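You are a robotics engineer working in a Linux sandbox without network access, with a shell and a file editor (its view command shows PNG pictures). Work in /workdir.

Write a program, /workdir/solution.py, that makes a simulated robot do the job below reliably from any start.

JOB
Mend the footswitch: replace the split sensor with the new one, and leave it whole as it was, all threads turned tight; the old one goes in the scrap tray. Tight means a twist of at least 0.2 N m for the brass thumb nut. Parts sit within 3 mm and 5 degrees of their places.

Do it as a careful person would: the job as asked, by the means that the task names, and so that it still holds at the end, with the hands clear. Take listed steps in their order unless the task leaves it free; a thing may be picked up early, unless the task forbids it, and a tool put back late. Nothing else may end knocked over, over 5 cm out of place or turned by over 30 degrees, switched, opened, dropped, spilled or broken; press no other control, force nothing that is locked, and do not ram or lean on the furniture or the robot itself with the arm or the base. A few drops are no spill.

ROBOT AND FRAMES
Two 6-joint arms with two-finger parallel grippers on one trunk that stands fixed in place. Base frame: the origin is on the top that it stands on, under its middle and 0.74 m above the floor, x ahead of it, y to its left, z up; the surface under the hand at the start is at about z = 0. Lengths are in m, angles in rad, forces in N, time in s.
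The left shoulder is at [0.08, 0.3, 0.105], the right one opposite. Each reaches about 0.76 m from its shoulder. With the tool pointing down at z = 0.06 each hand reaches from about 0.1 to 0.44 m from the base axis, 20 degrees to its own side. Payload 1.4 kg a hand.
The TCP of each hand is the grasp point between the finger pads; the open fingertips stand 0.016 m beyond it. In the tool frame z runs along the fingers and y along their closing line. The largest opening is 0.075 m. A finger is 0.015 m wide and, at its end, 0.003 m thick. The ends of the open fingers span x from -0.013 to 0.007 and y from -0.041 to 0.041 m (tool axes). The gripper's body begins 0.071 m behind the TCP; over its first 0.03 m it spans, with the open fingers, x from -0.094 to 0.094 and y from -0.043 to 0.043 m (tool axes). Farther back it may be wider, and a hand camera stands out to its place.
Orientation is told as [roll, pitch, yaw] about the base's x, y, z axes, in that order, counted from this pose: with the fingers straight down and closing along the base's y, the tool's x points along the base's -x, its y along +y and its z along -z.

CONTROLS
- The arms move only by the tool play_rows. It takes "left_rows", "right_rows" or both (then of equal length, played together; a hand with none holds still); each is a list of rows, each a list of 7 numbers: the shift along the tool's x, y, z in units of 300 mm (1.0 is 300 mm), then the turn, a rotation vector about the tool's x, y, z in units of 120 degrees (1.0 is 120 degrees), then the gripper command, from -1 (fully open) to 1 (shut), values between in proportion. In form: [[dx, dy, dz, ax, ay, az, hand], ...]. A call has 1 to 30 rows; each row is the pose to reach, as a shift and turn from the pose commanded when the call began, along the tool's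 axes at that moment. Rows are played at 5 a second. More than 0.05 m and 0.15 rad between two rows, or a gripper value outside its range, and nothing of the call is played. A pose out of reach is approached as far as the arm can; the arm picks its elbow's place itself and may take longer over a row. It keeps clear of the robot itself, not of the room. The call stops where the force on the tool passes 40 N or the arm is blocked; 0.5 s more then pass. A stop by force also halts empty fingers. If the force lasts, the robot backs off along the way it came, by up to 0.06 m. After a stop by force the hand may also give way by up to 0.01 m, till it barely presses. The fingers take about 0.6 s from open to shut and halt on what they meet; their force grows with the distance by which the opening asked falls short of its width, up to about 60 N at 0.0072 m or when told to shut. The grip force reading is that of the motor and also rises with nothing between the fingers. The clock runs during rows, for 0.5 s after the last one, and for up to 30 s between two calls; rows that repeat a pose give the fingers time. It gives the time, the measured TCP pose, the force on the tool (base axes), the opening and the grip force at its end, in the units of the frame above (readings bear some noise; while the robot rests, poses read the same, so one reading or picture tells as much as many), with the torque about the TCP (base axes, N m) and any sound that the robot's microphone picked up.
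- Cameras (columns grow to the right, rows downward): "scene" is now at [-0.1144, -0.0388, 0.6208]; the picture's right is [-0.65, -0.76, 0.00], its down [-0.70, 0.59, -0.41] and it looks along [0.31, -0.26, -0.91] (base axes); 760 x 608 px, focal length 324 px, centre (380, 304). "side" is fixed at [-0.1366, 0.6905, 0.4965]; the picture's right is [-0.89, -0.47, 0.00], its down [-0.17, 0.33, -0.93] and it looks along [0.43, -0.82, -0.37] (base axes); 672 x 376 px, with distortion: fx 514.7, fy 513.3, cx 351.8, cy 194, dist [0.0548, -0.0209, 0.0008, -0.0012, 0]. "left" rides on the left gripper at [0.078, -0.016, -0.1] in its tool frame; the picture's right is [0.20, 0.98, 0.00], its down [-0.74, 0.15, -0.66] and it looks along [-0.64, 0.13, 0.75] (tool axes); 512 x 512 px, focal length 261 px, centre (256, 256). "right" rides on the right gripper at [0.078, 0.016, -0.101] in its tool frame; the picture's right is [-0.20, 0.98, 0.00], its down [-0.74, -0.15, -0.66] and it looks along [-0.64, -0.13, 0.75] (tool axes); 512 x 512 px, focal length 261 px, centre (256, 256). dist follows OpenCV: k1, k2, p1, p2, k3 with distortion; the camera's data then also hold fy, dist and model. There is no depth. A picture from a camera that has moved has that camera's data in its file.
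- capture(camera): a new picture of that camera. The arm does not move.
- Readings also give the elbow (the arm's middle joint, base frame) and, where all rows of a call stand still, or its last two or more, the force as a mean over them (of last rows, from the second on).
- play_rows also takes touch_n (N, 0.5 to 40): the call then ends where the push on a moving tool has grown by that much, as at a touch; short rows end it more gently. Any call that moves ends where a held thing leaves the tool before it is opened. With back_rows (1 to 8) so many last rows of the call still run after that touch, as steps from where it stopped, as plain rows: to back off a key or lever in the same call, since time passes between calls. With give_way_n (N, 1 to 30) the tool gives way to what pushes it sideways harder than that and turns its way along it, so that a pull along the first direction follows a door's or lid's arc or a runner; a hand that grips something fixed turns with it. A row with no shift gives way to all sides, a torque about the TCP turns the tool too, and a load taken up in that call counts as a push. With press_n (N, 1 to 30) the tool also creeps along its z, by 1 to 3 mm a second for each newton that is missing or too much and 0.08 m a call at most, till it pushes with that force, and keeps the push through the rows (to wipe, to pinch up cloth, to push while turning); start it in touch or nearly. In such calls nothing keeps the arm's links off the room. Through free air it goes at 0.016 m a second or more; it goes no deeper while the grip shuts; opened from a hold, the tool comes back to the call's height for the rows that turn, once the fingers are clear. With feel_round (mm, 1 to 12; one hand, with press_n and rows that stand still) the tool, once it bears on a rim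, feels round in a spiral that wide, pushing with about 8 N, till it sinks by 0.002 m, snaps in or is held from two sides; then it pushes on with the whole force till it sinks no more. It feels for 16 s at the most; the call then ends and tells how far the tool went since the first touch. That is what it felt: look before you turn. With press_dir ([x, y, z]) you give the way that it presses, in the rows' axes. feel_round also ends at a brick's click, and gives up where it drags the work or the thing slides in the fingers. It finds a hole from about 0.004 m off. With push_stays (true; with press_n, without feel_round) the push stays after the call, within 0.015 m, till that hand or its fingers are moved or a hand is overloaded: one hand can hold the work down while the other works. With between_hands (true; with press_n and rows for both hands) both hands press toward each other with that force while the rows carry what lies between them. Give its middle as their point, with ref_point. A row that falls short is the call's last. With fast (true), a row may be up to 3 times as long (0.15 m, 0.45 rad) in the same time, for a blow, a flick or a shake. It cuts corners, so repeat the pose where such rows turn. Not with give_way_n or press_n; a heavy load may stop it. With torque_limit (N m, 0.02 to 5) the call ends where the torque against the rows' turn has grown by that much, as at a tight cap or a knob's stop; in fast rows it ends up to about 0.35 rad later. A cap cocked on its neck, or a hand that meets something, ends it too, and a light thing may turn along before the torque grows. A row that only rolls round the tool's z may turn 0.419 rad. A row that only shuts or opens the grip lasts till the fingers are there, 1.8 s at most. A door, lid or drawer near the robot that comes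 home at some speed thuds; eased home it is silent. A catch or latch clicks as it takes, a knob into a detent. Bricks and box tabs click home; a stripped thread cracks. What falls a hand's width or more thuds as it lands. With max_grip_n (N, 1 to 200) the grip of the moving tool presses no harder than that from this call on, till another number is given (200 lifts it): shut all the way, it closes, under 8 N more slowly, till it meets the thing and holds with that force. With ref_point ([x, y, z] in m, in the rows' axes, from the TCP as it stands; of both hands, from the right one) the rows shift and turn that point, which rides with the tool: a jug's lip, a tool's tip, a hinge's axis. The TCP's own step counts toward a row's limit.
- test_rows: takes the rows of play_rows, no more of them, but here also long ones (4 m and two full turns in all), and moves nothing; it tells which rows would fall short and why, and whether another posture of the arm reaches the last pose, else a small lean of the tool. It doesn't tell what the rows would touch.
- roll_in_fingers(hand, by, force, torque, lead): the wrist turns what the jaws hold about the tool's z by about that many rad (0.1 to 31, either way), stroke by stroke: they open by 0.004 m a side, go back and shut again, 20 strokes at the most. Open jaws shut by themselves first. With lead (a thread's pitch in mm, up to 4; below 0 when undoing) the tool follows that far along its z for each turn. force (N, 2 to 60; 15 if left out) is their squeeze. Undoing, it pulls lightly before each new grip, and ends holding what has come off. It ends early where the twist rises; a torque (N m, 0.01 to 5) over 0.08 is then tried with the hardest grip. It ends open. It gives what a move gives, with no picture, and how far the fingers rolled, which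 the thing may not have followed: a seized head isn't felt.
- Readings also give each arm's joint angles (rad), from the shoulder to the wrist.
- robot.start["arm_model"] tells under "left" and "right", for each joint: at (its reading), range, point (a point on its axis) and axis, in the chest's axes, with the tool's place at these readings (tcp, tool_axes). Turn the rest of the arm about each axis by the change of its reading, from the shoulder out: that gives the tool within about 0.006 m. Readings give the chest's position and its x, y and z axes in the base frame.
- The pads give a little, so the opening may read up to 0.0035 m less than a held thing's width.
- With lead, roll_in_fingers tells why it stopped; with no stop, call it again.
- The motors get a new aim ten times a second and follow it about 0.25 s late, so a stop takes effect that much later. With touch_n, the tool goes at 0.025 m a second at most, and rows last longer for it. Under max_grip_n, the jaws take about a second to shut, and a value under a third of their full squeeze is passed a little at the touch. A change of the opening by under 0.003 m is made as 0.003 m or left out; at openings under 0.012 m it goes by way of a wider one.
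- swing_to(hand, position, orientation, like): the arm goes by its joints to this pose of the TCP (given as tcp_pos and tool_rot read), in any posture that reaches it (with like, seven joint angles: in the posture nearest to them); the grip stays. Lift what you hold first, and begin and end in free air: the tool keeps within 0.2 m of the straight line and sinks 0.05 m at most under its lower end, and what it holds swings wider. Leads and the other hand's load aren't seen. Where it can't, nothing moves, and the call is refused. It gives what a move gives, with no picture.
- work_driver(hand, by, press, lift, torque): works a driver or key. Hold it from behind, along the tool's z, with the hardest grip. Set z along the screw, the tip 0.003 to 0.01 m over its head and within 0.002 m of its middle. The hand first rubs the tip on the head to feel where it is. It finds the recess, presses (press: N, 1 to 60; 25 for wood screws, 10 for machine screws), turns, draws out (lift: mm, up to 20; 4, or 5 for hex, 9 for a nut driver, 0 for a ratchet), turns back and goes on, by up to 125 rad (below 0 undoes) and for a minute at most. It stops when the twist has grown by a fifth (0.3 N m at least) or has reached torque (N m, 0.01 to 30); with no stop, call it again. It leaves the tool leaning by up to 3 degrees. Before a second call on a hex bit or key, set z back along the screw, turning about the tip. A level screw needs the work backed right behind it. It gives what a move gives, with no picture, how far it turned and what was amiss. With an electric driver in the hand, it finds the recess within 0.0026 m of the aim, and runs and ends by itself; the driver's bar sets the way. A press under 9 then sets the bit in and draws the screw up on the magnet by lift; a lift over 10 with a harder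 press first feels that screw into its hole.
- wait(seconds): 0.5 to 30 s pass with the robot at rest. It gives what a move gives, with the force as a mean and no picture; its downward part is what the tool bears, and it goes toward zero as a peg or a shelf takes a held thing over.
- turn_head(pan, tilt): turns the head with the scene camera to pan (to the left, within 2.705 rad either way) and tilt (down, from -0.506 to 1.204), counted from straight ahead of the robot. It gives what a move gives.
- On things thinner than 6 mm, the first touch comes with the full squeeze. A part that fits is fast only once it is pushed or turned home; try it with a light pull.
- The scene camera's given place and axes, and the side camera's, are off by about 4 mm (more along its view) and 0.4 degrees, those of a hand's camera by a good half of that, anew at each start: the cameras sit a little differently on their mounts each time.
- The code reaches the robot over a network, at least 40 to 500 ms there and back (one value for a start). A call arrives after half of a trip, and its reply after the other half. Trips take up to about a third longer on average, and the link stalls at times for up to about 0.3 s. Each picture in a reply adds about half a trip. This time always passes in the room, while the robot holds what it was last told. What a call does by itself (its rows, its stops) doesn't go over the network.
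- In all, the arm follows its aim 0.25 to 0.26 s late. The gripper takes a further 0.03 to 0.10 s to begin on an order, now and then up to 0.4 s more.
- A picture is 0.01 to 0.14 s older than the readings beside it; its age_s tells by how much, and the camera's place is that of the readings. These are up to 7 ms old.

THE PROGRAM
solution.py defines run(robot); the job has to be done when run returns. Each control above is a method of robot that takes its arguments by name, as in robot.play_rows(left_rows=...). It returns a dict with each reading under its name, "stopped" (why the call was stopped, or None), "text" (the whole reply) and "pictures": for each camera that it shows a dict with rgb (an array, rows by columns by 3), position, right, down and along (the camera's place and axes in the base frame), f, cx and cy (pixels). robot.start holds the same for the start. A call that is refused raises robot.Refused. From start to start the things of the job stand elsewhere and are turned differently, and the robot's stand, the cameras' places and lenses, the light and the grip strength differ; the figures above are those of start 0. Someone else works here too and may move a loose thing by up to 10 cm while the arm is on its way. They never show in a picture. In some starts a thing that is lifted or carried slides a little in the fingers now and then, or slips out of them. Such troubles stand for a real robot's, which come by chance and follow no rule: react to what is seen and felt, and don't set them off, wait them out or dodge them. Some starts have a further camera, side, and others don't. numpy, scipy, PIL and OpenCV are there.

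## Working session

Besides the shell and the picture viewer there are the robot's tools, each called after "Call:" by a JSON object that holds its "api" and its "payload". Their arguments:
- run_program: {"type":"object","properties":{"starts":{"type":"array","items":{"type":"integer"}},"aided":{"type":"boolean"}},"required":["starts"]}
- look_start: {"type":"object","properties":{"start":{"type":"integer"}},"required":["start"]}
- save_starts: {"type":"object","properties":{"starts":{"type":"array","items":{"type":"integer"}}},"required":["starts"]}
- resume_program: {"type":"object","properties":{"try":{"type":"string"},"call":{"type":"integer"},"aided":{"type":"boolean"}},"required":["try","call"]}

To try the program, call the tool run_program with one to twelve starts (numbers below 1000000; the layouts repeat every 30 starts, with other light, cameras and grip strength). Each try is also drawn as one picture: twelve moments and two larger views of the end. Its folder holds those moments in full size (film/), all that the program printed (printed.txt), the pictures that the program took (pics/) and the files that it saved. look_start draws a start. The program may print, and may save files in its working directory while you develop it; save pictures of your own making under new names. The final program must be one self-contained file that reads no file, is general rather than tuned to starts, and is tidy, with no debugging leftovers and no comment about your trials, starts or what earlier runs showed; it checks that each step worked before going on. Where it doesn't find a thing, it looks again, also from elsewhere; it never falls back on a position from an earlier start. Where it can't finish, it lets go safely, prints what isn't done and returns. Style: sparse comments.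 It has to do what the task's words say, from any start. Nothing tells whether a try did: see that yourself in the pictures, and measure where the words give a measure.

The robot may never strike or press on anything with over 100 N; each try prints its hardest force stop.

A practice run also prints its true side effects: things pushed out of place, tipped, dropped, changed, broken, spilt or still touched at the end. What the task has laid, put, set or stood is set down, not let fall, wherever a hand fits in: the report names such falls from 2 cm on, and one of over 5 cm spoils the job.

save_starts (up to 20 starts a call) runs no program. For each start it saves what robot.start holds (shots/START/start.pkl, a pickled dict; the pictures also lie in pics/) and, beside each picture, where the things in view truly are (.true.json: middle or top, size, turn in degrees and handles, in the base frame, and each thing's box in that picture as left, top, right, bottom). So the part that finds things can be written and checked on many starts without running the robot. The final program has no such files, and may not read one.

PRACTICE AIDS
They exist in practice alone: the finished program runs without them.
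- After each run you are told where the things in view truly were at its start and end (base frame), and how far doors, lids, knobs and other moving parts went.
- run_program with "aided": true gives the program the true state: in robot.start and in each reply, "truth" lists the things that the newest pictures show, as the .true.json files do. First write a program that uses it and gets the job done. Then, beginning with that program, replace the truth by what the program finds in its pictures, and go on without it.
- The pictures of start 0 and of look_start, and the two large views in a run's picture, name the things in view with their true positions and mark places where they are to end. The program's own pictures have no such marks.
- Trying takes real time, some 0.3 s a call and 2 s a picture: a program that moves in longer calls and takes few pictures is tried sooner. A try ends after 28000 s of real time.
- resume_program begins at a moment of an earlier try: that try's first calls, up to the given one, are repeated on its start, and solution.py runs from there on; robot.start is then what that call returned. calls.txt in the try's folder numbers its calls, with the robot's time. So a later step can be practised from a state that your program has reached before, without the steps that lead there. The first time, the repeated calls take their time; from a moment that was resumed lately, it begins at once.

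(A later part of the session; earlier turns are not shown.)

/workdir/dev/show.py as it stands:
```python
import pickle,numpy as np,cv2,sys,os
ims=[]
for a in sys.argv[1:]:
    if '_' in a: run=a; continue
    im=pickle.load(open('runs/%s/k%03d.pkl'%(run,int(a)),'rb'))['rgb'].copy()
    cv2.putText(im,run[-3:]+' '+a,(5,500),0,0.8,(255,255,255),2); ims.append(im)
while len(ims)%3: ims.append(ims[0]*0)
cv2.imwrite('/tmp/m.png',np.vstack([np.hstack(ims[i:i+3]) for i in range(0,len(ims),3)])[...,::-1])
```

```bash
cd /workdir; for r in 039_start108 039_start138; do n=$(grep -n "DROP split" runs/$r/log.txt | cut -d: -f1); awk -v n=$n 'NR>=n' runs/$r/log.txt | grep -v -E "refine|sight|File|self\.|return|\^" | cut -c1-170 | head -22; echo; done
```

```text
DROP split sensor [-1.5 -115.5 49.5|0.1 0.2 0.1]
  309s play r 5  [-2.6 -144.3 66.6|0.4 -0.0 90.1] aim-q [-4. -7.  9. -6.  2. -4.] w27.7 F [1.1, 2.5, 0.7] M 0.0 G 0.1  
MISHAP the split sensor slipped out
<run_path>.Mishap: the split sensor slipped out

  310s play l 1  [73.9 306.6 124.9|0.4 0.2 17.6] aim-q [-1. -6.  4.  2. -3.  4.] w38.5 F [0.6, 0.2, 0.0] M 0.0 G 0.1  
  312s play r 1  [-3.1 -145.4 66.0|0.6 0.2 90.1] aim-q [-3. -7.  6. -7.  2. -4.] w40.7 F [0.7, 0.7, 0.2] M -0.01 G 0.0  
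  313s play r 2  [-4.6 -144.7 79.9|0.6 0.2 90.1] aim-q [-0. -7. -8.  4.  0. -0.] w40.7 F [0.9, -2.1, -1.3] M 0.03 G 0.0  
  315s play r 1  [-3.4 -140.6 86.7|-0.1 -0.2 90.2] aim-q [ 1. -0.  1. -0.  6.  4.] w43.8 F [-0.3, -1.8, -0.1] M -0.02 G 0.1  
  pic 40 split sensor [0.209, -0.013, 0.044] yaw -89.0 tilt 20 z [0.011, 0.077]
  spot split sensor [9.1 -160.3 0.0|0.0 0.0 176.0] 0.23
  spot split sensor [9.1 -160.3 0.0|0.0 0.0 176.0] 0.23
  spot split sensor [-114.9 -184.3 14.0|0.0 0.0 20.0] 0.19
  split [-5.7 -96.2 5.6|-24.8 85.3 -24.4] 0.15
  spot split sensor None 0
  spot split sensor None 0
  spot split sensor None 0
  spot split sensor [3.1 -78.3 14.0|0.0 0.0 8.0] 0.02
  327s play r 6  [-3.1 -141.7 114.2|0.1 0.2 54.5] aim-q [-6.  2. -5.  3. -3.  5.] w74.8 F [-2.1, -1.6, -1.0] M 0.02 G 0.0  
  pic 41 split sensor [0.209, -0.013, 0.044] yaw -89.0 tilt 20 z [0.011, 0.077]
  spot split sensor [35.1 -180.3 0.0|0.0 0.0 4.0] 0.2
  spot split sensor [11.1 -84.3 14.0|0.0 0.0 4.0] 0.23

DROP split sensor [-0.9 -88.0 49.8|0.1 0.0 1.8]
  353s play r 4  [-1.7 -114.6 69.7|0.2 0.4 92.2] aim-q [ -6. -16.  18. -11.  -2.  -6.] w28.4 F [1.5, 3.0, 1.0] M 0.01 G 0.1  
MISHAP the split sensor slipped out
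<run_path>.Mishap: the split sensor slipped out

  354s play l 1  [74.2 306.4 124.9|-0.2 -0.0 17.3] aim-q [ 0.  3. -3.  5. -2.  7.] w37.4 F [0.1, -0.1, 0.5] M -0.01 G 0.0  
  355s play r 1  [-1.8 -114.9 69.6|0.3 0.4 92.1] aim-q [ -5. -16.  18. -11.  -0.  -7.] w41.4 F [0.3, 1.6, -0.5] M -0.02 G 0.1  
  356s play r 1  [-2.1 -114.6 79.6|0.5 0.7 92.2] aim-q [ -1. -13.  -2.  -1.   0.   0.] w41.4 F [-0.1, -0.3, -1.9] M 0.01 G 0.0  
  358s play r 1  [0.3 -138.0 87.7|-0.0 -0.0 92.2] aim-q [ -4. -14.  14.   1.  -0.  -4.] w44.6 F [1.4, 2.0, 0.0] M 0.02 G 0.1  
  pic 49 split sensor [0.206, 0.004, 0.04] yaw -88.0 tilt 17 z [0.011, 0.069]
  spot split sensor None 0
  spot split sensor [7.9 -158.5 10.2|0.0 0.0 4.0] 0.13
  spot split sensor [1.9 -54.5 14.0|0.0 0.0 4.0] 0.18
  split [-1.5 -52.7 47.8|8.9 -0.1 -177.7] 0.56
  366s play r 4  [-0.8 -52.1 80.9|0.2 8.8 92.4] aim-q [ 9. 11. -9.  3.  7. 11.] w44.6 F [-1.3, -3.6, -1.8] M 0.02 G 0.0  
  pic 50 split sensor [0.206, 0.004, 0.04] yaw -88.0 tilt 17 z [0.011, 0.069]
  spot split sensor [2.6 -49.9 39.9|0.0 0.0 0.0] 0.18
  spot split sensor [2.6 -49.9 39.9|0.0 0.0 0.0] 0.18
  spot split sensor [0.6 -53.9 14.0|0.0 0.0 4.0] 0.27
  split [-0.7 -55.7 40.1|16.8 -0.6 -178.5] 0.86
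MISHAP the split sensor is out of reach
Traceback (most recent call last):
```

```bash
cd /workdir; for r in 039_start113; do n=$(grep -n "DROP split" runs/$r/log.txt | cut -d: -f1); awk -v n=$n 'NR>=n' runs/$r/log.txt | grep -v -E "refine|sight|File|self\.|return|\^" | cut -c1-190 | head -64; echo; done
```

```text
DROP split sensor [2.2 -116.6 50.0|-0.4 -0.1 4.9]
  309s play r 5  [2.6 -143.6 65.8|0.1 0.4 96.3] aim-q [ -2. -18.   2.  10.   2.  -1.] w28.6 F [1.3, 1.6, 0.7] M -0.01 G 0.0  
MISHAP the split sensor slipped out
<run_path>.Mishap: the split sensor slipped out

  310s play l 1  [48.6 310.3 124.7|0.4 0.1 17.4] aim-q [ 4.  3. -5.  4. -3. 12.] w37.5 F [-0.5, 0.5, -0.9] M 0.01 G 0.1  
  311s play r 1  [2.9 -145.2 65.9|0.1 0.3 96.1] aim-q [  2. -11.  -4.  12.   2.  -0.] w41.6 F [0.1, 1.5, 0.5] M -0.02 G 0.1  
  312s play r 1  [2.3 -146.0 75.4|0.2 0.6 96.1] aim-q [ -1. -12. -20.  17.  -1.  -1.] w41.6 F [-0.2, -0.3, -0.9] M -0.01 G 0.0  
  314s play r 1  [2.2 -143.5 81.2|0.1 0.1 96.1] aim-q [  6.  -9. -20.  17.  -5.   6.] w44.6 F [0.0, 0.4, -1.0] M 0.0 G 0.1  
  pic 44 split sensor [0.229, -0.029, 0.024] yaw -102.0 tilt 130 z [0.011, 0.037]
  spot split sensor None 0
  spot split sensor None 0
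  spot split sensor [24.3 -84.8 14.0|0.0 0.0 168.0] 0.36
  split [18.8 -106.7 35.7|-1.5 61.4 166.1] 0.51
  321s play r 3  [13.9 -131.8 98.7|0.1 -0.8 77.4] aim-q [ -2.   8. -13.  10.  -4.   9.] w44.6 F [-0.2, -0.2, -0.2] M 0.06 G 0.1  
  pic 45 split sensor [0.229, -0.029, 0.024] yaw -102.0 tilt 130 z [0.011, 0.037]
  spot split sensor None 0
  spot split sensor None 0
  spot split sensor [22.8 -88.6 14.0|0.0 0.0 168.0] 0.78
  split [16.6 -106.3 45.8|-4.0 -3.8 168.5] 0.54
  329s play r 2  [11.6 -131.2 72.2|0.1 -3.6 78.3] aim-q [ -6. -15.   8.  -3.  -6.  -5.] w44.6 F [1.7, 2.2, 0.1] M 0.01 G 0.0  
  pic 46 split sensor [0.229, -0.029, 0.024] yaw -102.0 tilt 130 z [0.011, 0.037]
  spot split sensor None 0
  spot split sensor None 0
  spot split sensor [22.7 -85.7 14.0|0.0 0.0 168.0] 0.55
  split [16.1 -107.2 43.0|-0.4 -1.3 168.0] 0.54
  336s play r 3  [9.9 -132.5 53.0|-0.0 -0.3 78.0] aim-q [4. 8. 0. 0. 4. 5.] w44.6 F [0.3, -1.2, 0.7] M 0.04 G 0.1  
  337s play r 1  [9.1 -131.9 52.8|-0.0 -0.4 78.0] aim-q [ 1.  9. -2.  2.  5.  1.] w14.6 F [0.0, 0.9, 0.2] M 0.0 G 0.0  
  338s play r 1  [9.2 -132.1 52.8|-0.0 -0.4 78.0] aim-q [ 2.  9. -2.  3.  5.  2.] w10.6 F [0.3, -1.0, 0.2] M 0.02 G 0.0  
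MISHAP the fingers missed the split sensor
Traceback (most recent call last):
<run_path>.Mishap: the fingers missed the split sensor

  339s play r 1  [9.1 -132.0 52.6|-0.0 -0.3 78.0] aim-q [ 1.  7. -1.  1.  4.  2.] w37.6 F [-0.8, -0.8, 0.1] M -0.01 G 0.1  
  341s play r 3  [9.1 -131.9 78.7|0.2 -0.4 78.0] aim-q [  2.  -7. -12.  10.  -1.   2.] w37.6 F [2.2, 1.9, 0.9] M 0.02 G 0.0  
  342s play r 2  [12.7 -133.3 98.5|0.1 -0.3 77.9] aim-q [  3.  -8. -12.   8.   6.   2.] w43.6 F [0.0, -0.6, -1.7] M -0.01 G 0.1  
  pic 47 split sensor [0.229, -0.029, 0.024] yaw -102.0 tilt 130 z [0.011, 0.037]
  spot split sensor None 0
  spot split sensor None 0
  spot split sensor [22.1 -91.1 14.0|0.0 0.0 168.0] 0.63
  split [17.8 -105.5 36.6|1.7 10.0 -11.6] 0.57
  350s play r 1  [11.9 -129.7 99.5|0.0 -1.2 78.2] aim-q [  2. -15.  13. -10.  -7.  -1.] w43.6 F [1.4, 1.0, 0.1] M 0.0 G 0.1  
  pic 48 split sensor [0.229, -0.029, 0.024] yaw -102.0 tilt 130 z [0.011, 0.037]
  spot split sensor None 0
  spot split sensor None 0
  spot split sensor [23.8 -87.2 14.0|0.0 0.0 168.0] 0.65
  split [15.9 -110.8 43.4|-1.4 -5.2 168.1] 0.57
  358s play r 2  [10.3 -137.2 71.7|-0.1 -1.2 78.2] aim-q [ 0.  9. -0. -2.  3. -1.] w43.6 F [0.2, 0.7, 1.4] M 0.0 G 0.2  
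  pic 49 split sensor [0.229, -0.029, 0.024] yaw -102.0 tilt 130 z [0.011, 0.037]
  spot split sensor None 0
  spot split sensor None 0
  spot split sensor [24.0 -80.6 14.0|0.0 0.0 168.0] 0.6
  split [17.2 -107.0 35.7|0.5 -69.5 -12.6] 0.56
  366s play r 3  [10.7 -131.9 100.3|0.2 -0.5 78.1] aim-q [  5.  15. -14.   8.  10.   9.] w43.6 F [-0.6, -2.0, -1.2] M 0.04 G 0.0  
  pic 50 split sensor [0.229, -0.029, 0.024] yaw -102.0 tilt 130 z [0.011, 0.037]
  spot split sensor None 0
  spot split sensor None 0
  spot split sensor [23.2 -88.9 14.0|0.0 0.0 168.0] 0.79
  split [21.7 -90.9 28.0|3.7 48.3 170.2] 0.6
  373s play r 1  [14.3 -114.9 78.0|0.0 2.2 77.6] aim-q [  1.  15. -17.   2.   6.   4.] w43.6 F [-0.4, -2.8, -0.8] M 0.03 G 0.0  
  374s play r 2  [16.7 -114.1 60.1|0.4 2.2 77.3] aim-q [-2.  8. 11. -6.  2. -3.] w43.6 F [-0.7, 0.8, 1.1] M 0.0 G 0.0  
  pic 51 split sensor [0.229, -0.029, 0.024] yaw -102.0 tilt 130 z [0.011, 0.037]
  spot split sensor None 0
```

```bash
cd /workdir; r=039_start160; n=$(grep -n "checkpoint baron" runs/$r/log.txt | cut -d: -f1); awk -v n=$n 'NR>=n' runs/$r/log.txt | grep -v -E "refine|File|self\.|return|\^|^$" | cut -c1-200 | head -120
```

```text
=== checkpoint baron call 475 sim 786.6 real 1557
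  788s play r 1  [-0.3 30.7 76.9|-0.1 -0.3 -89.7] aim-q [  0.  -9. -10.   9.   1.   1.] w25.5 F [-0.5, 0.2, -0.8] M -0.03 G 0.0  
  792s play r 18  [36.3 113.1 86.7|0.3 -0.0 30.2] aim-q [ 5.  5. -3.  2.  1. -4.] w38.4 F [-0.7, -0.7, -0.7] M 0.01 G 0.1  
  sight [37.1 110.4 86.5|0.0 0.2 30.1] was [36.3 113.1 86.7|0.3 -0.0 30.2] (186, 222)
  pic 123 split sensor [0.226, -0.571, 0.012] yaw -74.0 tilt 180 z [0.004, 0.02]
  spot left nut [42.4 109.9 10.2|0.0 0.0 0.0] 0.99
  794s play r 3  [41.8 108.5 46.7|-0.1 0.3 30.3] aim-q [ -2.   3.  13. -11.  -1.   2.] w38.4 F [0.3, 1.1, 1.0] M -0.01 G 0.0  
  sight [41.0 109.3 46.3|-0.1 0.6 30.5] was [41.8 108.5 46.7|-0.1 0.3 30.3] (142, 191)
  pic 124 split sensor [0.226, -0.571, 0.012] yaw -74.0 tilt 180 z [0.004, 0.02]
  spot left nut [43.2 109.9 10.2|0.0 0.0 0.0] 1.01
  796s play r 2  [40.7 109.1 30.1|0.1 0.1 30.1] aim-q [ 2.  8.  5. -5. -3.  9.] w38.4 F [0.8, 0.6, 1.3] M 0.0 G 0.1  
  797s play r 1  [40.6 109.0 29.8|0.1 0.1 30.1] aim-q [ 3.  8.  4. -4. -3.  9.] w26.2 F [2.0, -0.6, 3.8] M 0.02 G 20.4  
  sight [40.6 108.3 29.5|0.0 0.3 30.0] was [40.6 109.0 29.8|0.1 0.1 30.1] (128, 160)
  pic 125 brass thumb nut [0.297, -0.181, 0.018] yaw -133.0 tilt 1 z [0.011, 0.025]; split sensor [0.226, -0.571, 0.012] yaw -74.0 tilt 180 z [0.004, 0.02]
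  held [-0.0 1.5 -0.6|0.3 -0.0 0.0] 0.8 [41.8 109.1 10.2|0.0 -0.0 120.0]
  798s play r 2  [38.9 107.8 34.4|-0.1 0.8 30.2] aim-q [ -3. -13. -15.   9.  -2.  -6.] w26.2 F [0.2, -0.4, -2.0] M 0.02 G 20.2  
  800s play r 5  [40.8 106.9 65.4|0.1 0.6 29.9] aim-q [ -0. -13. -10.   6.  -4.   8.] w26.2 F [-0.4, 0.3, -0.4] M 0.04 G 20.7  
  sight [41.4 107.5 65.0|0.1 0.5 29.9] was [40.8 106.9 65.4|0.1 0.6 29.9] (151, 203)
  pic 126 brass thumb nut [0.297, -0.182, 0.053] yaw -133.0 tilt 1 z [0.046, 0.061]; split sensor [0.226, -0.571, 0.012] yaw -74.0 tilt 180 z [0.004, 0.02]
  held [0.1 1.5 -0.6|0.3 -0.0 -0.0] 0.62 [42.6 108.2 45.7|0.2 -0.1 119.9]
  802s play r 2  [-0.3 96.0 67.7|0.1 0.1 30.2] aim-q [ 9. -6.  8. -3.  1. 12.] w23.2 F [0.7, 0.5, 1.9] M 0.01 G 0.0 stopped in row 2 (right hand): the held thing left the tool; the commanded pose is n
  802s play r 0 restart [-0.2 95.8 67.7|0.1 0.1 30.0] aim-q [ 1. -0.  0.  0. -0. -2.] w23.2 F [1.0, 0.8, 0.6] M -0.03 G 0.1  
MISHAP the left nut slipped out
<run_path>.Mishap: the left nut slipped out
  803s play r 1  [-0.2 95.7 67.7|0.1 0.1 30.0] aim-q [ 2. -0.  0.  0. -0. -1.] w39.1 F [0.7, -0.3, 0.3] M 0.01 G 0.0  
  804s play r 2  [-0.5 95.9 78.6|0.1 0.2 30.0] aim-q [ -1.  -9. -11.   8.  -0.  -1.] w39.1 F [-0.8, -0.6, -1.4] M 0.03 G 0.2  
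  807s play r 9  [1.1 95.3 86.2|0.2 0.2 90.0] aim-q [ 9. -9.  8. -0.  4. -2.] w39.1 F [1.4, 0.6, 0.0] M -0.04 G 0.1  
  sight [2.3 93.9 86.4|0.1 0.4 89.5] was [1.1 95.3 86.2|0.2 0.2 90.0] (172, 242)
  pic 127 brass thumb nut [0.309, -0.194, 0.018] yaw -38.0 tilt 180 z [0.011, 0.025]; split sensor [0.226, -0.571, 0.012] yaw -74.0 tilt 180 z [0.004, 0.02]
  spot left nut None 0
  spot left nut [53.2 94.5 10.2|0.0 0.0 0.0] 0.95
  tumbled [ -11.04    4.05 -999.93] 0.88 0.49 [52.39 95.   19.62] 0.011
  811s play r 12  [51.6 94.1 86.8|0.1 0.4 14.7] aim-q [ -0.   9. -11.  -0.  -3.   6.] w39.1 F [-2.5, -1.2, -0.7] M 0.02 G 0.1  
  sight [50.8 96.5 87.7|0.4 0.2 15.2] was [51.6 94.1 86.8|0.1 0.4 14.7] (192, 213)
  pic 128 brass thumb nut [0.309, -0.194, 0.018] yaw -38.0 tilt 180 z [0.011, 0.025]; split sensor [0.226, -0.571, 0.012] yaw -74.0 tilt 180 z [0.004, 0.02]
  spot left nut [55.0 95.7 11.0|0.0 0.0 0.0] 0.89
  tumbled [  -5.48    1.64 -999.98] 0.84 0.57 [52.59 95.93 19.44] 0.011
  814s play r 3  [52.3 96.3 46.6|0.1 -0.2 15.1] aim-q [-1. 12. -1.  2.  7. -5.] w39.1 F [-2.5, -0.8, -0.3] M 0.01 G 0.1  
  sight [50.8 96.1 45.4|0.2 0.3 15.0] was [52.3 96.3 46.6|0.1 -0.2 15.1] (144, 187)
  pic 129 brass thumb nut [0.309, -0.194, 0.018] yaw -38.0 tilt 180 z [0.011, 0.025]; split sensor [0.226, -0.571, 0.012] yaw -74.0 tilt 180 z [0.004, 0.02]
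  spot left nut [55.3 96.0 11.0|0.0 0.0 0.0] 0.93
  816s play r 2  [49.7 97.3 29.9|0.2 0.2 15.0] aim-q [-6. 12. -1. -4. -1. -0.] w39.1 F [0.4, -0.3, 0.3] M 0.04 G 0.0  
  817s play r 1  [49.9 96.7 29.6|0.2 0.3 14.9] aim-q [-3. 11. -1. -4. -1.  0.] w26.2 F [-2.5, -0.6, 0.5] M 0.02 G 20.3  
  sight [50.7 96.3 30.8|0.2 0.1 14.8] was [49.9 96.7 29.6|0.2 0.3 14.9] (138, 179)
  pic 130 brass thumb nut [0.309, -0.193, 0.018] yaw -38.0 tilt 180 z [0.011, 0.025]; split sensor [0.226, -0.571, 0.012] yaw -74.0 tilt 180 z [0.004, 0.02]
  held [-0.0 2.0 0.6|0.1 0.0 -0.0] 0.3 [52.6 96.9 10.2|0.0 -0.2 104.8]
  818s play r 2  [48.5 95.5 37.1|0.2 0.4 14.8] aim-q [ -0.  -6. -16.   6.  -0.  -0.] w26.2 F [-0.1, -1.0, -2.0] M 0.04 G 20.2  
  820s play r 5  [49.3 96.3 65.7|0.2 0.5 14.9] aim-q [ -2. -11. -15.   9.  -0.   0.] w26.2 F [-0.3, -0.3, -1.6] M 0.04 G 20.4  
  sight [49.8 95.7 65.2|0.2 0.4 14.8] was [49.3 96.3 65.7|0.2 0.5 14.9] (158, 210)
  pic 131 brass thumb nut [0.308, -0.193, 0.052] yaw -38.0 tilt 179 z [0.045, 0.059]; split sensor [0.226, -0.571, 0.012] yaw -74.0 tilt 180 z [0.004, 0.02]
  held [-0.0 3.8 4.0|-1.4 0.0 0.0] 0.45 [53.3 96.7 41.1|1.7 -0.2 104.8]
  821s play r 1  [49.7 95.7 69.8|0.2 0.5 14.8] aim-q [  0. -10. -13.  11.   0.   0.] w26.2 F [0.9, -0.2, -1.1] M 0.04 G 20.4  
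  822s play r 2  [-4.0 98.5 71.8|0.3 -1.1 14.8] aim-q [  1. -15.  13.  -5.  11.  -3.] w26.2 F [3.6, -0.4, 0.9] M 0.0 G 20.4  
  sight [-4.7 98.1 72.4|0.2 -1.0 14.8] was [-4.0 98.5 71.8|0.3 -1.1 14.8] (227, 266)
  pic 132 brass thumb nut [0.254, -0.191, 0.059] yaw -38.0 tilt 179 z [0.052, 0.066]; split sensor [0.226, -0.571, 0.012] yaw -74.0 tilt 180 z [0.004, 0.02]
  held [0.0 3.7 4.0|-1.4 0.0 0.0] 0.46 [-0.8 99.2 48.5|0.3 -0.2 104.8]
  824s play r 1  [-3.9 96.1 70.4|-0.0 -1.3 14.8] aim-q [ -5. -10.   7.  -3.   5.  -9.] w26.2 F [-1.0, 0.6, -1.5] M -0.04 G 20.3  
  sight [-4.4 97.0 70.6|0.0 -1.2 15.1] was [-3.9 96.1 70.4|-0.0 -1.3 14.8] (223, 266)
  pic 133 brass thumb nut [0.254, -0.192, 0.057] yaw -38.0 tilt 179 z [0.05, 0.065]; split sensor [0.226, -0.571, 0.012] yaw -74.0 tilt 180 z [0.004, 0.02]
  held [-0.0 3.7 4.0|-1.4 0.0 0.0] 0.46 [-0.4 98.1 46.6|0.1 -0.0 105.1]
  miss 1.2
  825s play r 1  [-3.9 96.1 71.1|0.0 -1.4 15.2] aim-q [ -7. -10.   1.  -0.   0.  -6.] w26.2 F [0.7, 0.5, -1.3] M 0.0 G 20.4  
  sight [-3.9 96.1 71.0|0.0 -1.4 15.2] was [-3.9 96.1 71.1|0.0 -1.4 15.2] (223, 266)
  pic 134 brass thumb nut [0.255, -0.193, 0.058] yaw -38.0 tilt 179 z [0.05, 0.065]; split sensor [0.226, -0.571, 0.012] yaw -74.0 tilt 180 z [0.004, 0.02]
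  held [-0.0 3.6 3.9|-1.4 0.0 0.0] 0.45 [0.1 97.2 47.1|0.0 -0.0 105.2]
  miss 0.23
  827s play r 3  [-4.9 97.2 63.1|0.1 -1.5 15.2] aim-q [-0. 12. 10. -9.  2.  3.] w26.2 F [-1.7, -1.7, 2.0] M 0.04 G 20.6  
  sight [-4.3 96.1 63.4|0.0 -1.5 15.0] was [-4.9 97.2 63.1|0.1 -1.5 15.2] (223, 265)
  pic 135 brass thumb nut [0.254, -0.193, 0.05] yaw -38.0 tilt 178 z [0.043, 0.058]; split sensor [0.226, -0.571, 0.012] yaw -74.0 tilt 180 z [0.004, 0.02]
  held [0.0 3.6 3.9|-1.4 0.0 0.0] 0.36 [-0.3 97.2 39.4|-0.1 -0.0 105.0]
  828s play r 1  [-4.2 95.8 63.0|-0.1 -1.4 15.1] aim-q [ -0.   9.  10. -10.   0.   5.] w39.1 F [-0.5, -0.5, 0.1] M -0.01 G 0.0  
  829s play r 2  [-4.9 95.3 77.9|-0.1 -1.1 15.1] aim-q [ 1. -8. -7.  0.  1. -4.] w39.1 F [-0.2, 0.0, -1.2] M 0.01 G 0.1  
  834s play r 21  [-0.3 96.7 79.2|-0.1 -0.1 155.0] aim-q [-2. -4.  2.  7. -2. -1.] w39.1 F [0.1, 0.9, -0.5] M -0.02 G 0.0  
  sight [1.3 97.7 79.0|-0.2 0.0 155.0] was [-0.3 96.7 79.2|-0.1 -0.1 155.0] (106, 160)
  pic 136 brass thumb nut [0.252, -0.193, 0.046] yaw -45.0 tilt 140 z [0.029, 0.063]; split sensor [0.226, -0.571, 0.012] yaw -74.0 tilt 180 z [0.004, 0.02]
MISHAP the left nut is not seen on its stud
ll last):
    raise Mishap("the %s is not seen on its stud" % nut.name)
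<run_path>.Mishap: the left nut is not seen on its stud
  837s play r 10  [1.5 98.0 86.0|-0.0 0.0 89.9] aim-q [-5. -0. -1. -3. -5.  4.] w39.1 F [0.1, 1.4, -0.1] M 0.06 G 0.0  
  sight [0.8 97.7 86.1|0.2 0.2 90.0] was [1.5 98.0 86.0|-0.0 0.0 89.9] (204, 237)
  pic 137 brass thumb nut [0.252, -0.193, 0.046] yaw -45.0 tilt 140 z [0.029, 0.063]; split sensor [0.226, -0.571, 0.012] yaw -74.0 tilt 180 z [0.004, 0.02]
  spot left nut [0.0 115.0 10.2|0.0 0.0 0.0] 1.0
  tumbled [ 652.05  -49.95 -756.53] 0.59 0.2 [-3.92 97.78 45.37] 0.032
  842s play r 14  [-4.9 96.1 98.5|-0.0 0.3 -0.2] aim-q [-1. -6. -1.  6. -4.  6.] w39.1 F [1.7, 0.6, 1.2] M 0.04 G 0.1  
  sight [-5.2 97.3 99.1|0.1 0.2 -0.1] was [-4.9 96.1 98.5|-0.0 0.3 -0.2] (269, 317)
  pic 138 brass thumb nut [0.252, -0.193, 0.046] yaw -45.0 tilt 140 z [0.029, 0.063]; split sensor [0.226, -0.571, 0.012] yaw -74.0 tilt 180 z [0.004, 0.02]
  spot left nut [-2.0 97.5 32.0|0.0 0.0 0.0] 0.89
  tumbled [ 579.57 -109.3  -807.56] 0.6 0.31 [-4.93 97.08 46.83] 0.032
  846s play r 3  [-5.6 96.6 66.7|0.0 0.0 0.1] aim-q [-1. 11. -2.  1.  5. -5.] w39.1 F [-0.2, 1.4, 0.6] M 0.01 G 0.2  
  sight [-6.7 96.6 66.9|0.0 0.2 -0.0] was [-5.6 96.6 66.7|0.0 0.0 0.1] (249, 291)
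  pic 139 brass thumb nut [0.252, -0.193, 0.046] yaw -45.0 tilt 140 z [0.029, 0.063]; split sensor [0.226, -0.571, 0.012] yaw -74.0 tilt 180 z [0.004, 0.02]
  spot left nut [-0.2 96.9 32.0|0.0 0.0 0.0] 0.85
  tumbled [ 619.08   13.73 -785.21] 0.73 0.44 [-5.68 97.87 48.08] 0.032
  848s play r 2  [-5.4 98.4 51.9|0.2 0.3 -0.4] aim-q [-1.  7.  6. -7. -0. -2.] w39.1 F [0.6, 1.2, 0.8] M -0.01 G 0.0  
  849s play r 1  [-5.3 97.8 51.6|0.2 0.2 -0.3] aim-q [ 1.  9.  3. -4. -1.  1.] w25.5 F [0.5, -0.3, 0.6] M 0.0 G 13.1  
  850s play r 1  [-5.3 98.0 51.6|0.2 0.2 -0.2] aim-q [-0.  8.  4. -4. -1.  2.] w25.5 F [0.3, -0.8, 2.0] M -0.02 G 25.2  
  851s play r 2  [-6.7 97.6 58.1|-0.1 0.6 -0.1] aim-q [ -2. -12. -10.   3.  -2.  -1.] w25.5 F [-0.1, -0.3, -1.3] M -0.02 G 26.2  
  852s play r 1  [-5.9 97.3 65.8|0.2 0.3 -0.4] aim-q [ -3.  -7. -15.  10.  -4.  -1.] w25.5 F [0.0, 0.6, -1.1] M 0.03 G 25.8  
  sight [-5.5 97.1 65.8|0.2 0.2 -0.4] was [-5.9 97.3 65.8|0.2 0.3 -0.4] (244, 283)
  pic 140 brass thumb nut [0.251, -0.193, 0.06] yaw -45.0 tilt 140 z [0.042, 0.077]; split sensor [0.226, -0.571, 0.012] yaw -74.0 tilt 180 z [0.004, 0.02]
  held [0.7 2.6 -5.1|0.8 -0.1 -0.2] 0.39 [-3.0 96.4 51.0|-0.6 -0.0 89.8]
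  856s play r 14  [99.8 1.1 60.9|-0.1 0.6 -90.3] aim-q [ -3.   5. -12.   0.  -8.   6.] w25.5 F [-2.3, 0.3, -1.5] M 0.07 G 25.4  
  857s play r 4  [98.7 2.9 23.1|-0.1 0.6 -90.1] aim-q [ 3. 11.  4. -9.  2. -7.] w25.5 F [0.4, -0.3, 0.4] M -0.05 G 25.7  
  858s play r 1  [99.8 1.8 18.1|-0.1 0.9 -90.2] aim-q [ -3.   8.  11. -14.  -4.  -4.] w25.5 F [0.0, 0.7, 1.1] M -0.02 G 24.9  
  859s play r 1  [100.0 3.0 17.6|-0.1 0.8 -90.0] aim-q [  3.  15.  22. -32.  -1.   5.] w25.5 F [0.7, -1.3, 6.2] M 0.03 G 25.4  
  860s play r 1  [99.8 2.9 18.4|-0.1 0.8 -90.0] aim-q [  3.  17.  23. -35.  -1.   6.] w39.5 F [-0.3, -0.3, 0.0] M -0.03 G 0.1  
  862s play r 6  [98.9 1.3 80.1|-0.5 0.8 -89.9] aim-q [  0. -10.  -3.  -3.  -1.   2.] w39.5 F [0.1, 0.9, -1.2] M 0.0 G 0.0  
  sight [99.6 2.5 78.4|-0.3 0.8 -89.8] was [98.9 1.3 80.1|-0.5 0.8 -89.9] (114, 180)
  pic 141 brass thumb nut [0.357, -0.294, 0.007] yaw -128.0 tilt 180 z [0.0, 0.014]; split sensor [0.226, -0.571, 0.012] yaw -74.0 tilt 180 z [0.004, 0.02]
  spot left nut [100.0 -4.0 0.0|0.0 0.0 0.0] 0.91
  tumbled [   6.3     3.87 -999.97] 0.77 0.45 [99.99 -3.63  7.72] 0.0
  866s play r 6  [100.8 6.8 50.2|0.3 -38.6 -90.0] aim-q [ 10.  12. -10.  13.   8.  16.] w44.5 F [-2.1, -1.6, 0.1] M 0.0 G 0.0  
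  866s play r 1  [100.4 7.7 35.2|0.2 -38.9 -90.1] aim-q [ 5.  8.  7. -2.  5.  5.] w44.5 F [-0.1, -0.9, 0.3] M 0.0 G 0.1  
  868s play r 3  [99.5 7.0 16.6|-0.3 -38.9 -89.8] aim-q [-4.  8.  8. -7. -4. -1.] w44.5 F [-0.7, 0.1, 1.4] M -0.03 G 0.0  
  868s play r 1  [98.0 6.8 16.1|-0.8 -38.9 -89.4] aim-q [ -3.   8.   6. -10.  -2.   1.] w25.5 F [0.4, -0.7, 3.5] M -0.02 G 10.1  
  870s play r 3  [99.3 8.6 33.2|-0.7 -39.0 -89.7] aim-q [  3. -18.  -2.  -2.   9.   0.] w25.5 F [0.9, -1.5, -1.1] M -0.01 G 10.4  
  872s play r 12  [98.7 -7.5 36.5|0.1 17.0 -90.2] aim-q [-157.  225. -101.  134. -321. -255.] w25.5 F [-0.6, -0.1, -0.5] M 0.0 G 10.5 stopped in row 11 (right hand): the arm was blocked; the commanded
  873s play r 0 restart [98.6 -7.6 36.5|0.1 17.0 -90.2] aim-q [ 0.  0. -0. -0. -0.  0.] w25.5 F [0.3, 0.6, 0.5] M -0.01 G 9.9  ['stops so far: 1']
MISHAP the right arm was stopped
```

```bash
cd /workdir; r=039_start160; n=$(grep -n "MISHAP the right arm was stopped" runs/$r/log.txt | head -1 | cut -d: -f1); awk -v n=$n 'NR>=n-2' runs/$r/log.txt | grep -E "play|MISHAP|tumbled" | cut -c1-330 | head -70; grep -l "was blocked" runs/0[23]*/log.txt; grep -n -B12 "lost sight" runs/$r/log.txt | grep -v refine | cut -c1-200 | head -30
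```

```text
  872s play r 12  [98.7 -7.5 36.5|0.1 17.0 -90.2] aim-q [-157.  225. -101.  134. -321. -255.] w25.5 F [-0.6, -0.1, -0.5] M 0.0 G 10.5 stopped in row 11 (right hand): the arm was blocked; the commanded pose is now the measured one ['the right forearm leant on something, up to 11 N', 'stops so far: 1', 'stopped in row 11 (right ha
  873s play r 0 restart [98.6 -7.6 36.5|0.1 17.0 -90.2] aim-q [ 0.  0. -0. -0. -0.  0.] w25.5 F [0.3, 0.6, 0.5] M -0.01 G 9.9  ['stops so far: 1']
MISHAP the right arm was stopped
    self.play(path[k:k + 28], opening)
    return _play(self, path, widths, **options)
  File "solution.py", line 577, in play
  874s play r 1  [98.7 -7.6 36.5|0.1 17.0 -90.2] aim-q [ 0. -0.  0. -0. -0.  0.] w38.4 F [0.1, 0.1, 0.6] M 0.01 G 0.1  ['stops so far: 1']
  876s play r 4  [98.3 -6.9 78.5|-0.3 17.1 -90.3] aim-q [ -2. -12.  -9.   4.   0.  -2.] w38.4 F [-0.6, 0.2, -1.4] M 0.0 G 0.1  ['stops so far: 1']
  880s play r 16  [100.0 -3.1 84.0|0.1 0.2 0.1] aim-q [  3. -11.   8.  -4.   7.  -5.] w38.4 F [-0.3, 0.0, -0.1] M -0.03 G 0.1  ['stops so far: 1']
  tumbled [   2.96  -24.03 -999.71] 0.76 0.45 [98.46  3.71  8.87] 0.0
  882s play r 1  [99.2 4.5 79.0|0.0 -0.0 0.1] aim-q [ 3.  8. 10. -7.  6.  5.] w38.4 F [-2.4, -0.7, 0.2] M 0.0 G 0.1  ['stops so far: 1']
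  883s play r 3  [99.5 3.9 37.8|0.2 -0.1 -0.0] aim-q [-5. 10. 11. -8. -2. -5.] w38.4 F [1.0, 0.4, 2.1] M 0.02 G 0.0  ['stops so far: 1']
  tumbled [  -3.6   -19.06 -999.81] 0.76 0.53 [98.6   3.96  8.09] 0.0
  885s play r 2  [99.4 5.4 21.9|0.0 -0.2 0.1] aim-q [ 1. 11. 10. -8.  6.  3.] w38.4 F [0.3, -0.1, 1.0] M 0.01 G 0.0  ['stops so far: 1']
  886s play r 1  [99.1 5.4 21.6|-0.0 -0.1 0.2] aim-q [ 0. 11.  9. -8.  5.  5.] w26.2 F [0.1, -1.2, 1.8] M -0.03 G 20.1  ['stops so far: 1']
  887s play r 1  [99.0 5.4 21.6|-0.0 -0.2 0.1] aim-q [ 0. 13.  7. -6.  4.  3.] w25.8 F [1.3, 0.4, 2.7] M 0.0 G 26.4  ['stops so far: 1']
  888s play r 3  [98.5 5.0 27.9|-0.0 0.3 0.1] aim-q [  1. -15.  -5.   1.  -5.  -5.] w25.8 F [-0.9, 0.0, -1.3] M -0.02 G 25.6  ['stops so far: 1']
  890s play r 7  [97.5 5.6 66.1|-0.0 0.2 -0.0] aim-q [ -0. -10. -18.  12.   5.   2.] w25.8 F [1.4, -0.5, -1.4] M 0.06 G 25.3  ['stops so far: 1']
  892s play r 1  [97.8 4.9 69.3|-0.0 0.3 -0.3] aim-q [ -1. -12. -11.   8.   0.  -1.] w25.8 F [-0.8, 0.3, -1.1] M 0.01 G 26.0  ['stops so far: 1']
  895s play r 14  [100.4 -2.0 69.1|-0.4 -0.8 -89.7] aim-q [ -1. -15.   5.  -2.   2.  12.] w25.8 F [1.9, -0.5, -0.7] M -0.01 G 25.9  ['stops so far: 1']
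  897s play r 4  [101.0 0.4 29.9|0.1 -0.7 -89.4] aim-q [ 3.  4.  2.  5. -5.  0.] w25.8 F [0.7, -0.1, -0.3] M -0.01 G 25.8  ['stops so far: 1']
  898s play r 1  [99.6 -0.7 23.6|0.1 -0.7 -90.1] aim-q [-3. 10. -6.  8. -0.  3.] w25.8 F [0.0, 0.6, 0.0] M 0.04 G 25.9  ['stops so far: 1']
  898s play r 1  [100.1 0.4 21.7|0.0 -0.8 -89.6] aim-q [ 2. 11.  0. -8. -2. -5.] w25.8 F [1.5, -1.4, 2.0] M -0.03 G 26.1  ['stops so far: 1']
  899s play r 1  [100.2 -0.0 21.4|0.0 -0.7 -89.8] aim-q [ -6.  17.  16. -23.  -6.   0.] w25.8 F [-0.1, -0.7, 7.9] M 0.01 G 25.3  ['stops so far: 1']
  901s play r 1  [99.3 -0.4 21.6|-0.2 -0.7 -89.8] aim-q [ -5.  16.  17. -28.  -6.   2.] w38.8 F [-0.4, -0.2, -0.1] M 0.0 G 0.1  ['stops so far: 1']
  902s play r 6  [97.8 0.4 79.1|-0.6 -0.5 -89.8] aim-q [  4.  -7. -11.   2.   6.  -1.] w38.8 F [1.2, -0.2, -0.7] M -0.02 G 0.1  ['stops so far: 1']
  tumbled [   6.72    8.23 -999.94] 0.76 0.51 [99.67  3.4   8.51] 0.0
  906s play r 6  [98.9 16.1 49.7|0.5 -38.7 -90.2] aim-q [ -0.  13. -15.  11.   8.   1.] w44.8 F [-2.9, -2.9, -0.3] M -0.03 G 0.0  ['stops so far: 1']
  907s play r 1  [99.4 14.9 35.8|0.2 -38.9 -90.3] aim-q [ -7.   7.  10.  -9.   7. -13.] w44.8 F [0.9, 0.5, 1.6] M -0.05 G 0.1  ['stops so far: 1']
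  908s play r 3  [99.0 16.5 16.7|-0.1 -39.0 -90.0] aim-q [ -2.   4.  13. -15.  -2.  -5.] w44.8 F [0.8, -0.6, 2.5] M 0.01 G 0.0  ['stops so far: 1']
  909s play r 1  [98.7 16.4 16.8|-0.2 -39.0 -89.9] aim-q [ -2.   4.  13. -17.  -2.  -5.] w25.8 F [-0.5, -0.2, 1.6] M -0.03 G 16.3  ['stops so far: 1']
  910s play r 3  [99.4 13.0 33.6|-0.4 -38.9 -89.7] aim-q [ -1. -11.  -8.   8.   6.   1.] w25.8 F [-1.4, -1.5, -1.4] M -0.02 G 16.9  ['stops so far: 1']
  914s play r 12  [101.5 -5.4 38.8|1.2 31.5 -89.0] aim-q [ -46.   89.  -35.   60. -103.  -81.] w25.8 F [0.5, -0.4, -1.0] M 0.02 G 16.3 stopped in row 12 (right hand): the arm was blocked; the commanded pose is now the measured one ['the right forearm leant on something, up to 16 N', 'stops so far: 2', 'stopped in row 12 (right h
  914s play r 0 restart [101.5 -5.4 38.6|1.2 31.5 -89.0] aim-q [ 0. -0. -0.  1. -0.  0.] w25.8 F [0.3, 0.2, -0.7] M -0.01 G 17.2  ['stops so far: 2']
MISHAP the right arm was stopped
    self.play(path[k:k + 28], opening)
    return _play(self, path, widths, **options)
  File "solution.py", line 577, in play
  915s play r 1  [101.5 -5.3 38.6|1.2 31.5 -89.0] aim-q [-0. -0. -1.  1.  0. -0.] w38.0 F [-1.0, -0.6, 0.1] M -0.03 G 0.1  ['stops so far: 2']
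  917s play r 4  [101.4 -4.5 78.7|0.8 31.7 -89.1] aim-q [ -2. -14.  -6.   3.   1.   0.] w38.0 F [-0.7, -0.3, -0.8] M 0.03 G 0.1  ['stops so far: 2']
  921s play r 18  [99.9 3.9 83.6|-0.1 0.4 0.2] aim-q [  1. -16.  11.  -7.   3.  -7.] w38.0 F [1.4, -0.4, 0.5] M 0.01 G 0.1  ['stops so far: 2']
  tumbled [ -54.42 -994.99   83.88] 0.51 0.2 [94.67 -3.16 10.58] 0.0
  926s play r 14  [93.2 -2.7 83.6|-0.1 -0.1 90.0] aim-q [ 6. -5.  0.  4. -3. -5.] w38.0 F [-0.1, -0.6, 0.3] M 0.0 G 0.1  ['stops so far: 2']
  tumbled [ 29.07 998.77 -40.18] 0.56 0.2 [92.81 -4.85 12.83] 0.0
  929s play r 4  [91.8 -6.4 35.8|0.0 -0.2 90.1] aim-q [-0. 11.  2. -3. -2.  2.] w38.0 F [-0.1, 0.0, 0.3] M 0.04 G 0.0  ['stops so far: 2']
  tumbled [ 50.69 998.16 -33.12] 0.84 0.2 [93.04 -5.07 12.92] 0.0
  932s play r 2  [93.4 -5.1 20.5|-0.0 0.0 90.0] aim-q [-1.  6. 10. -6. -1.  4.] w38.0 F [-0.1, 0.7, 0.2] M -0.05 G 0.0  ['stops so far: 2']
  933s play r 1  [92.9 -5.0 19.8|0.0 0.2 90.0] aim-q [-3.  6.  7. -4. -3.  3.] w26.2 F [0.0, 0.0, 1.1] M 0.01 G 20.7  ['stops so far: 2']
  934s play r 1  [92.9 -5.5 19.8|0.0 0.0 89.8] aim-q [ 0.  5.  8. -4. -1.  2.] w26.2 F [1.4, 0.4, 1.9] M 0.01 G 26.3  ['stops so far: 2']
  935s play r 2  [92.1 -5.9 26.5|0.7 0.1 89.9] aim-q [  1. -16.  -2.  -4.   0.   3.] w26.2 F [-0.6, 0.6, -1.5] M 0.03 G 26.3  ['stops so far: 2']
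  937s play r 7  [92.9 -5.1 66.8|0.5 -0.1 89.5] aim-q [  1. -15.  -2.  -1.   3.   1.] w26.2 F [0.1, -0.9, -1.0] M 0.0 G 25.9  ['stops so far: 2']
  939s play r 2  [97.6 50.5 67.6|0.1 -0.0 90.0] aim-q [  2.  14. -16.   5.   6.   5.] w26.2 F [-1.9, -0.7, -0.5] M 0.01 G 26.2  ['stops so far: 2']
  940s play r 4  [99.3 50.5 28.0|0.1 -0.0 89.9] aim-q [-7.  9.  6. -5. -4. -6.] w26.2 F [1.6, 1.0, -0.3] M 0.03 G 25.4  ['stops so far: 2']
  941s play r 1  [99.4 49.6 22.9|0.1 -0.0 89.8] aim-q [-4. 10.  8. -9.  1.  1.] w26.2 F [0.1, 0.1, 0.7] M -0.03 G 26.2  ['stops so far: 2']
  942s play r 1  [99.8 50.8 20.1|-0.0 -0.0 89.9] aim-q [ -3.  13.  14. -16.   0.  -1.] w26.2 F [-2.1, 0.0, 4.3] M 0.02 G 25.8  ['stops so far: 2']
  943s play r 1  [99.8 50.4 20.5|-0.0 -0.1 89.8] aim-q [ -0.  15.  14. -17.   2.  -1.] w39.1 F [-0.4, -0.4, 0.5] M 0.0 G 0.0  ['stops so far: 2']
  945s play r 6  [97.8 50.3 77.8|0.5 -0.2 89.9] aim-q [  1.  -8. -14.   5.  -0.   3.] w39.1 F [-1.1, -1.8, -0.9] M 0.02 G 0.0  ['stops so far: 2']
  tumbled [ 94.16 995.29 -23.2 ] 0.57 0.2 [98.89 50.55 12.08] 0.0
  948s play r 6  [99.2 57.8 53.1|-0.4 38.4 89.6] aim-q [  7.  13. -10.  12.  10.   7.] w44.5 F [-1.6, -2.9, -0.2] M 0.0 G 0.0  ['stops so far: 2']
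  949s play r 1  [97.1 56.7 36.9|0.3 39.0 90.0] aim-q [ 5.  7.  0. -2.  8.  4.] w44.5 F [-3.1, -1.3, -0.1] M -0.01 G 0.2  ['stops so far: 2']
  950s play r 2  [98.3 56.3 25.2|0.2 38.8 90.0] aim-q [-2. 11.  2. -1. -2. -2.] w44.5 F [-0.7, 0.6, 0.0] M -0.01 G 0.1  ['stops so far: 2']
  951s play r 1  [98.4 56.1 25.0|0.1 38.8 90.0] aim-q [-2. 11.  1.  1. -3. -1.] w26.2 F [-1.4, 0.2, 1.6] M -0.02 G 21.2  ['stops so far: 2']
  952s play r 3  [98.3 57.6 33.8|0.2 39.0 90.1] aim-q [  4. -16. -13.  17.   6.   5.] w26.2 F [0.0, 0.4, -1.6] M -0.01 G 20.7  ['stops so far: 2']
  956s play r 12  [97.7 36.5 34.0|-0.0 -38.6 90.0] aim-q [ -1.   9. -13.   5. -11.  -1.] w26.2 F [-1.7, 2.1, -1.3] M -0.01 G 20.9  ['stops so far: 2']
  957s play r 3  [100.0 37.5 19.4|0.0 -38.7 89.9] aim-q [  6.  13.  25. -27.  -0.   5.] w26.2 F [0.2, -2.1, 6.9] M 0.0 G 20.6  ['stops so far: 2']
  958s play r 1  [99.4 37.2 20.0|0.0 -38.8 89.8] aim-q [  9.  16.  23. -29.   3.   5.] w44.1 F [0.9, 0.1, -0.1] M -0.01 G 0.0  ['stops so far: 2']
  959s play r 1  [96.9 38.6 34.2|0.5 -38.9 89.9] aim-q [ 5. -9. -8. -2. -7.  4.] w44.1 F [-0.6, -0.6, -0.6] M -0.01 G 0.0  ['stops so far: 2']
  961s play r 6  [98.6 49.9 85.2|0.1 -0.1 90.3] aim-q [ 6.  8. -7.  3.  7. 11.] w44.1 F [-3.7, -1.4, -1.1] M 0.03 G 0.0  ['stops so far: 2']
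MISHAP the left nut had fallen over
  962s play r 1  [99.5 49.5 85.7|-0.1 -0.1 89.9] aim-q [ 3. -1.  4. -1.  6.  6.] w38.4 F [0.6, -0.2, 0.2] M 0.03 G 0.0  ['stops so far: 2']
runs/029_start121/log.txt
runs/039_start160/log.txt
6069-  held [0.1 -2.3 -0.3|0.2 -0.0 0.2] 0.44 [92.8 48.7 47.9|-0.1 0.5 -1.1]
6070-  749s play r 4  [12.0 23.0 74.5|2.1 -0.3 -89.0] aim-q [ -1. -22.  23.  40.  -1.  13.] w11.4 F [3.1, 1.1, -0.5] M 0.17 G 43.9  
6071-  sight [12.3 23.6 73.7|2.2 -0.0 -89.0] was [12.0 23.0 74.5|2.1 -0.3 -89.0] (211, 308)
6072-  pic 107 red pressure bar [0.27, -0.292, 0.054] yaw -88.0 tilt 4 z [0.038, 0.071]; split sensor [0.226, -0.571, 0.012] yaw -74.0 tilt 180 z [0.004, 0.02]
6073-  750s play r 1  [12.3 24.5 74.1|2.5 0.0 -89.0] aim-q [  7. -17.  17.  48.  -0.  22.] w11.4 F [4.3, -1.3, -0.2] M 0.27 G 44.3  
6074-  sight [12.7 23.4 73.8|2.5 0.0 -89.2] was [12.3 24.5 74.1|2.5 0.0 -89.0] (208, 308)
6075-  pic 108 red pressure bar [0.27, -0.292, 0.054] yaw -89.0 tilt 5 z [0.038, 0.071]; split sensor [0.226, -0.571, 0.012] yaw -74.0 tilt 180 z [0.004, 0.02]
6076-  752s play r 1  [12.3 24.7 74.1|2.7 0.0 -89.0] aim-q [  6. -14.  15.  50.   0.  21.] w11.4 F [3.2, -0.6, 1.2] M 0.22 G 44.1  
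6077-  sight [12.4 24.3 74.1|2.7 0.1 -89.1] was [12.3 24.7 74.1|2.7 0.0 -89.0] (192, 307)
6078-  pic 109 red pressure bar [0.27, -0.291, 0.055] yaw -89.0 tilt 5 z [0.038, 0.071]; split sensor [0.226, -0.571, 0.012] yaw -74.0 tilt 180 z [0.004, 0.02]
6079:MISHAP the right hand has lost sight of the footswitch
6080-ttempt
6081-    return step(*args)
6082-  File "solution.py", line 1629, in fit_part
6083-    self.insert(arm, goal, entry)
6084-    ~~~~~~~~~~~^^^^^^^^^^^^^^^^^^
6085-  File "solution.py", line 1400, in insert
6086-    arm.see_load(arm.hover(raised(goal, CARRY) @ inv(arm.held)))
6087-                 ~~~~~~~~~^^^^^^^^^^^^^^^^^^^^^^^^^^^^^^^^^^^^^
6088-  File "solution.py", line 645, in hover
6089:    raise Mishap("the %s hand has lost sight of the footswitch" % self.hand)
6090:<run_path>.Mishap: the right hand has lost sight of the footswitch
```

```bash
cd /workdir; r=039_start160; grep -A14 "pic 129 " runs/$r/log.txt | cut -c1-160; cat dev/off.py; ls dev; python3 dev/show.py $r 128 129 130 131
```

```text
  pic 129 brass thumb nut [0.309, -0.194, 0.018] yaw -38.0 tilt 180 z [0.011, 0.025]; split sensor [0.226, -0.571, 0.012] yaw -74.0 tilt 180 z [0.004, 0.02]
  spot left nut [55.3 96.0 11.0|0.0 0.0 0.0] 0.93
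  refine [53.0 95.9 9.3|2.4 -0.4 105.0] 31 74
  refine [54.3 96.1 7.3|0.9 1.4 105.0] 26 74
  refine [45.3 96.1 24.8|-1.2 -0.7 105.0] 18 73
  refine [60.4 95.9 2.8|-4.9 0.3 105.0] 18 74
  refine [61.4 91.1 5.0|-8.5 43.2 105.3] 17 75
  refine [65.3 93.5 5.6|8.3 49.6 165.4] 21 74
  refine [63.2 99.7 4.3|1.1 51.2 -134.9] 17 74
  refine [57.5 101.6 5.7|1.4 42.5 -75.1] 22 75
  refine [54.3 98.2 4.7|7.3 35.2 -15.9] 25 75
  refine [54.9 93.6 4.6|2.9 35.7 44.7] 22 75
  refine [63.5 87.0 12.1|-5.6 89.1 110.1] 15 75
  refine [67.5 91.2 11.7|-1.3 87.5 142.2] 17 75
  refine [67.4 95.9 10.2|0.9 -87.4 177.9] 19 75
import sys,pickle,json,time,numpy as np,cv2
for f in ('a_geo','b_edges','c_parts','d_arm'): exec(open(f'src/{f}.py').read())
np.set_printoptions(precision=2,suppress=True,linewidth=200)
def fmt(T):
    if T is None: return 'None'
    e = Rotation.from_matrix(T[:3, :3] @ (DOWN if T[2, 2] < 0 else np.eye(3))).as_euler('xyz')
    return '[%.1f %.1f %.1f|%.1f %.1f %.1f]' % (*(T[:3, 3] * 1000), *np.degrees(e))
QUIET=False
def note(kind,*a):
    if not QUIET: print(kind,*[fmt(x) if isinstance(x,np.ndarray) and x.shape==(4,4) else x for x in a])
def load(run,n):
    k=pickle.load(open(f'runs/{run}/k{n:03d}.pkl','rb')); P=k['pose']
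    p=Picture(dict(f=k.get('f',261.1),cx=k['rgb'].shape[1]/2,cy=k['rgb'].shape[0]/2,right=P[:3,0],down=P[:3,1],along=P[:3,2],position=P[:3,3],rgb=k['rgb']))
    if 'hidden' in k: p.hidden=k['hidden'].copy()
    else:
        c=inv(k['eye']); p.cover(c,HAND_BODY)
        for side in (1,-1):
            corners=finger_outline(k['width'],side); p.cover(c,corners[:5]); root=corners[5]+[0,0.02*side,-0.03]
            p.cover(c,[corners[0],corners[4],corners[5],root,root-[0,0.035*side,0]])
    p.tool=P@inv(k['eye']); p.k=k
    return p
def draw(p,T,edges,box=None,size=600,reach=2):
    V=inv(p.pose)@T
    pts=np.concatenate([p.project(V,e.points) for e in edges]); pts=pts[p.shows(pts)] if p.shows(pts).any() else pts
    if box is None:
        c=(pts.min(0)+pts.max(0))/2; h=(pts.max(0)-pts.min(0)).max()/2+12; box=(c[0]-h,c[1]-h,2*h)
    S=size/box[2]
    im=cv2.warpAffine(np.ascontiguousarray(p.rgb[...,::-1]).astype(np.uint8),np.array([[S,0,-box[0]*S],[0,S,-box[1]*S]]),(size,size),flags=cv2.INTER_CUBIC)
    for e in edges:
        P,u,n,_=p.find_edges(V,e,reach); m=p.project(V,P)
        for a,b,nn in zip(m,u,n):
            ok=abs((a-b)@nn)<0.7
            cv2.circle(im,tuple(((a-box[:2])*S).astype(int)),2,(0,255,0) if ok else (255,0,255),-1)
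            if not ok: cv2.line(im,tuple(((a-box[:2])*S).astype(int)),tuple(((b-box[:2])*S).astype(int)),(255,0,255),1)
    return im
def sheet(ims,cols=3):
    ims=list(ims)
    while len(ims)%cols: ims.append(ims[0]*0)
    cv2.imwrite('pics/a.png',np.vstack([np.hstack(ims[i:i+cols]) for i in range(0,len(ims),cols)]))
PARTS={p.name:p for p in (*NUTS,BAR,NEW,OLD,TRAY)}
def solids_of(p):
    at={PARTS[k]:T for k,T in p.k['at'].items()}
    if p.k['load']: at[PARTS[p.k['load']]]=p.tool@p.k['held']
    return [(T,b) for part,T in at.items() if T is not None and part is not TRAY for b in part.boxes]
def prep(run,n):
    p=load(run,n)
    if p.k['load']: p.cover(inv(p.k['eye'])@p.k['held'],PARTS[p.k['load']].corners,3)
    return p
X.pkl
att.py
ba.pkl
ba.py
barbench.py
base0.py
batch.py
batch2.py
bench.py
col.py
feas.py
fing.pkl
fing.py
fing2.py
fit0.py
heldbench.py
kf.py
loc2.py
locbench.py
nutrows.pkl
off.py
oldbench.py
ref.py
senbench.py
show.py
slides.py
sub.py
t1.py
t10.py
t11.py
t12.py
t13.py
t14.py
t15.py
t16.py
t2.py
t3.py
t4.py
t5.py
t6.py
t7.py
t8.py
t9.py
tight.py
trueslide.py
turn.py
turn2.py
v1.pkl
v2.pkl
```

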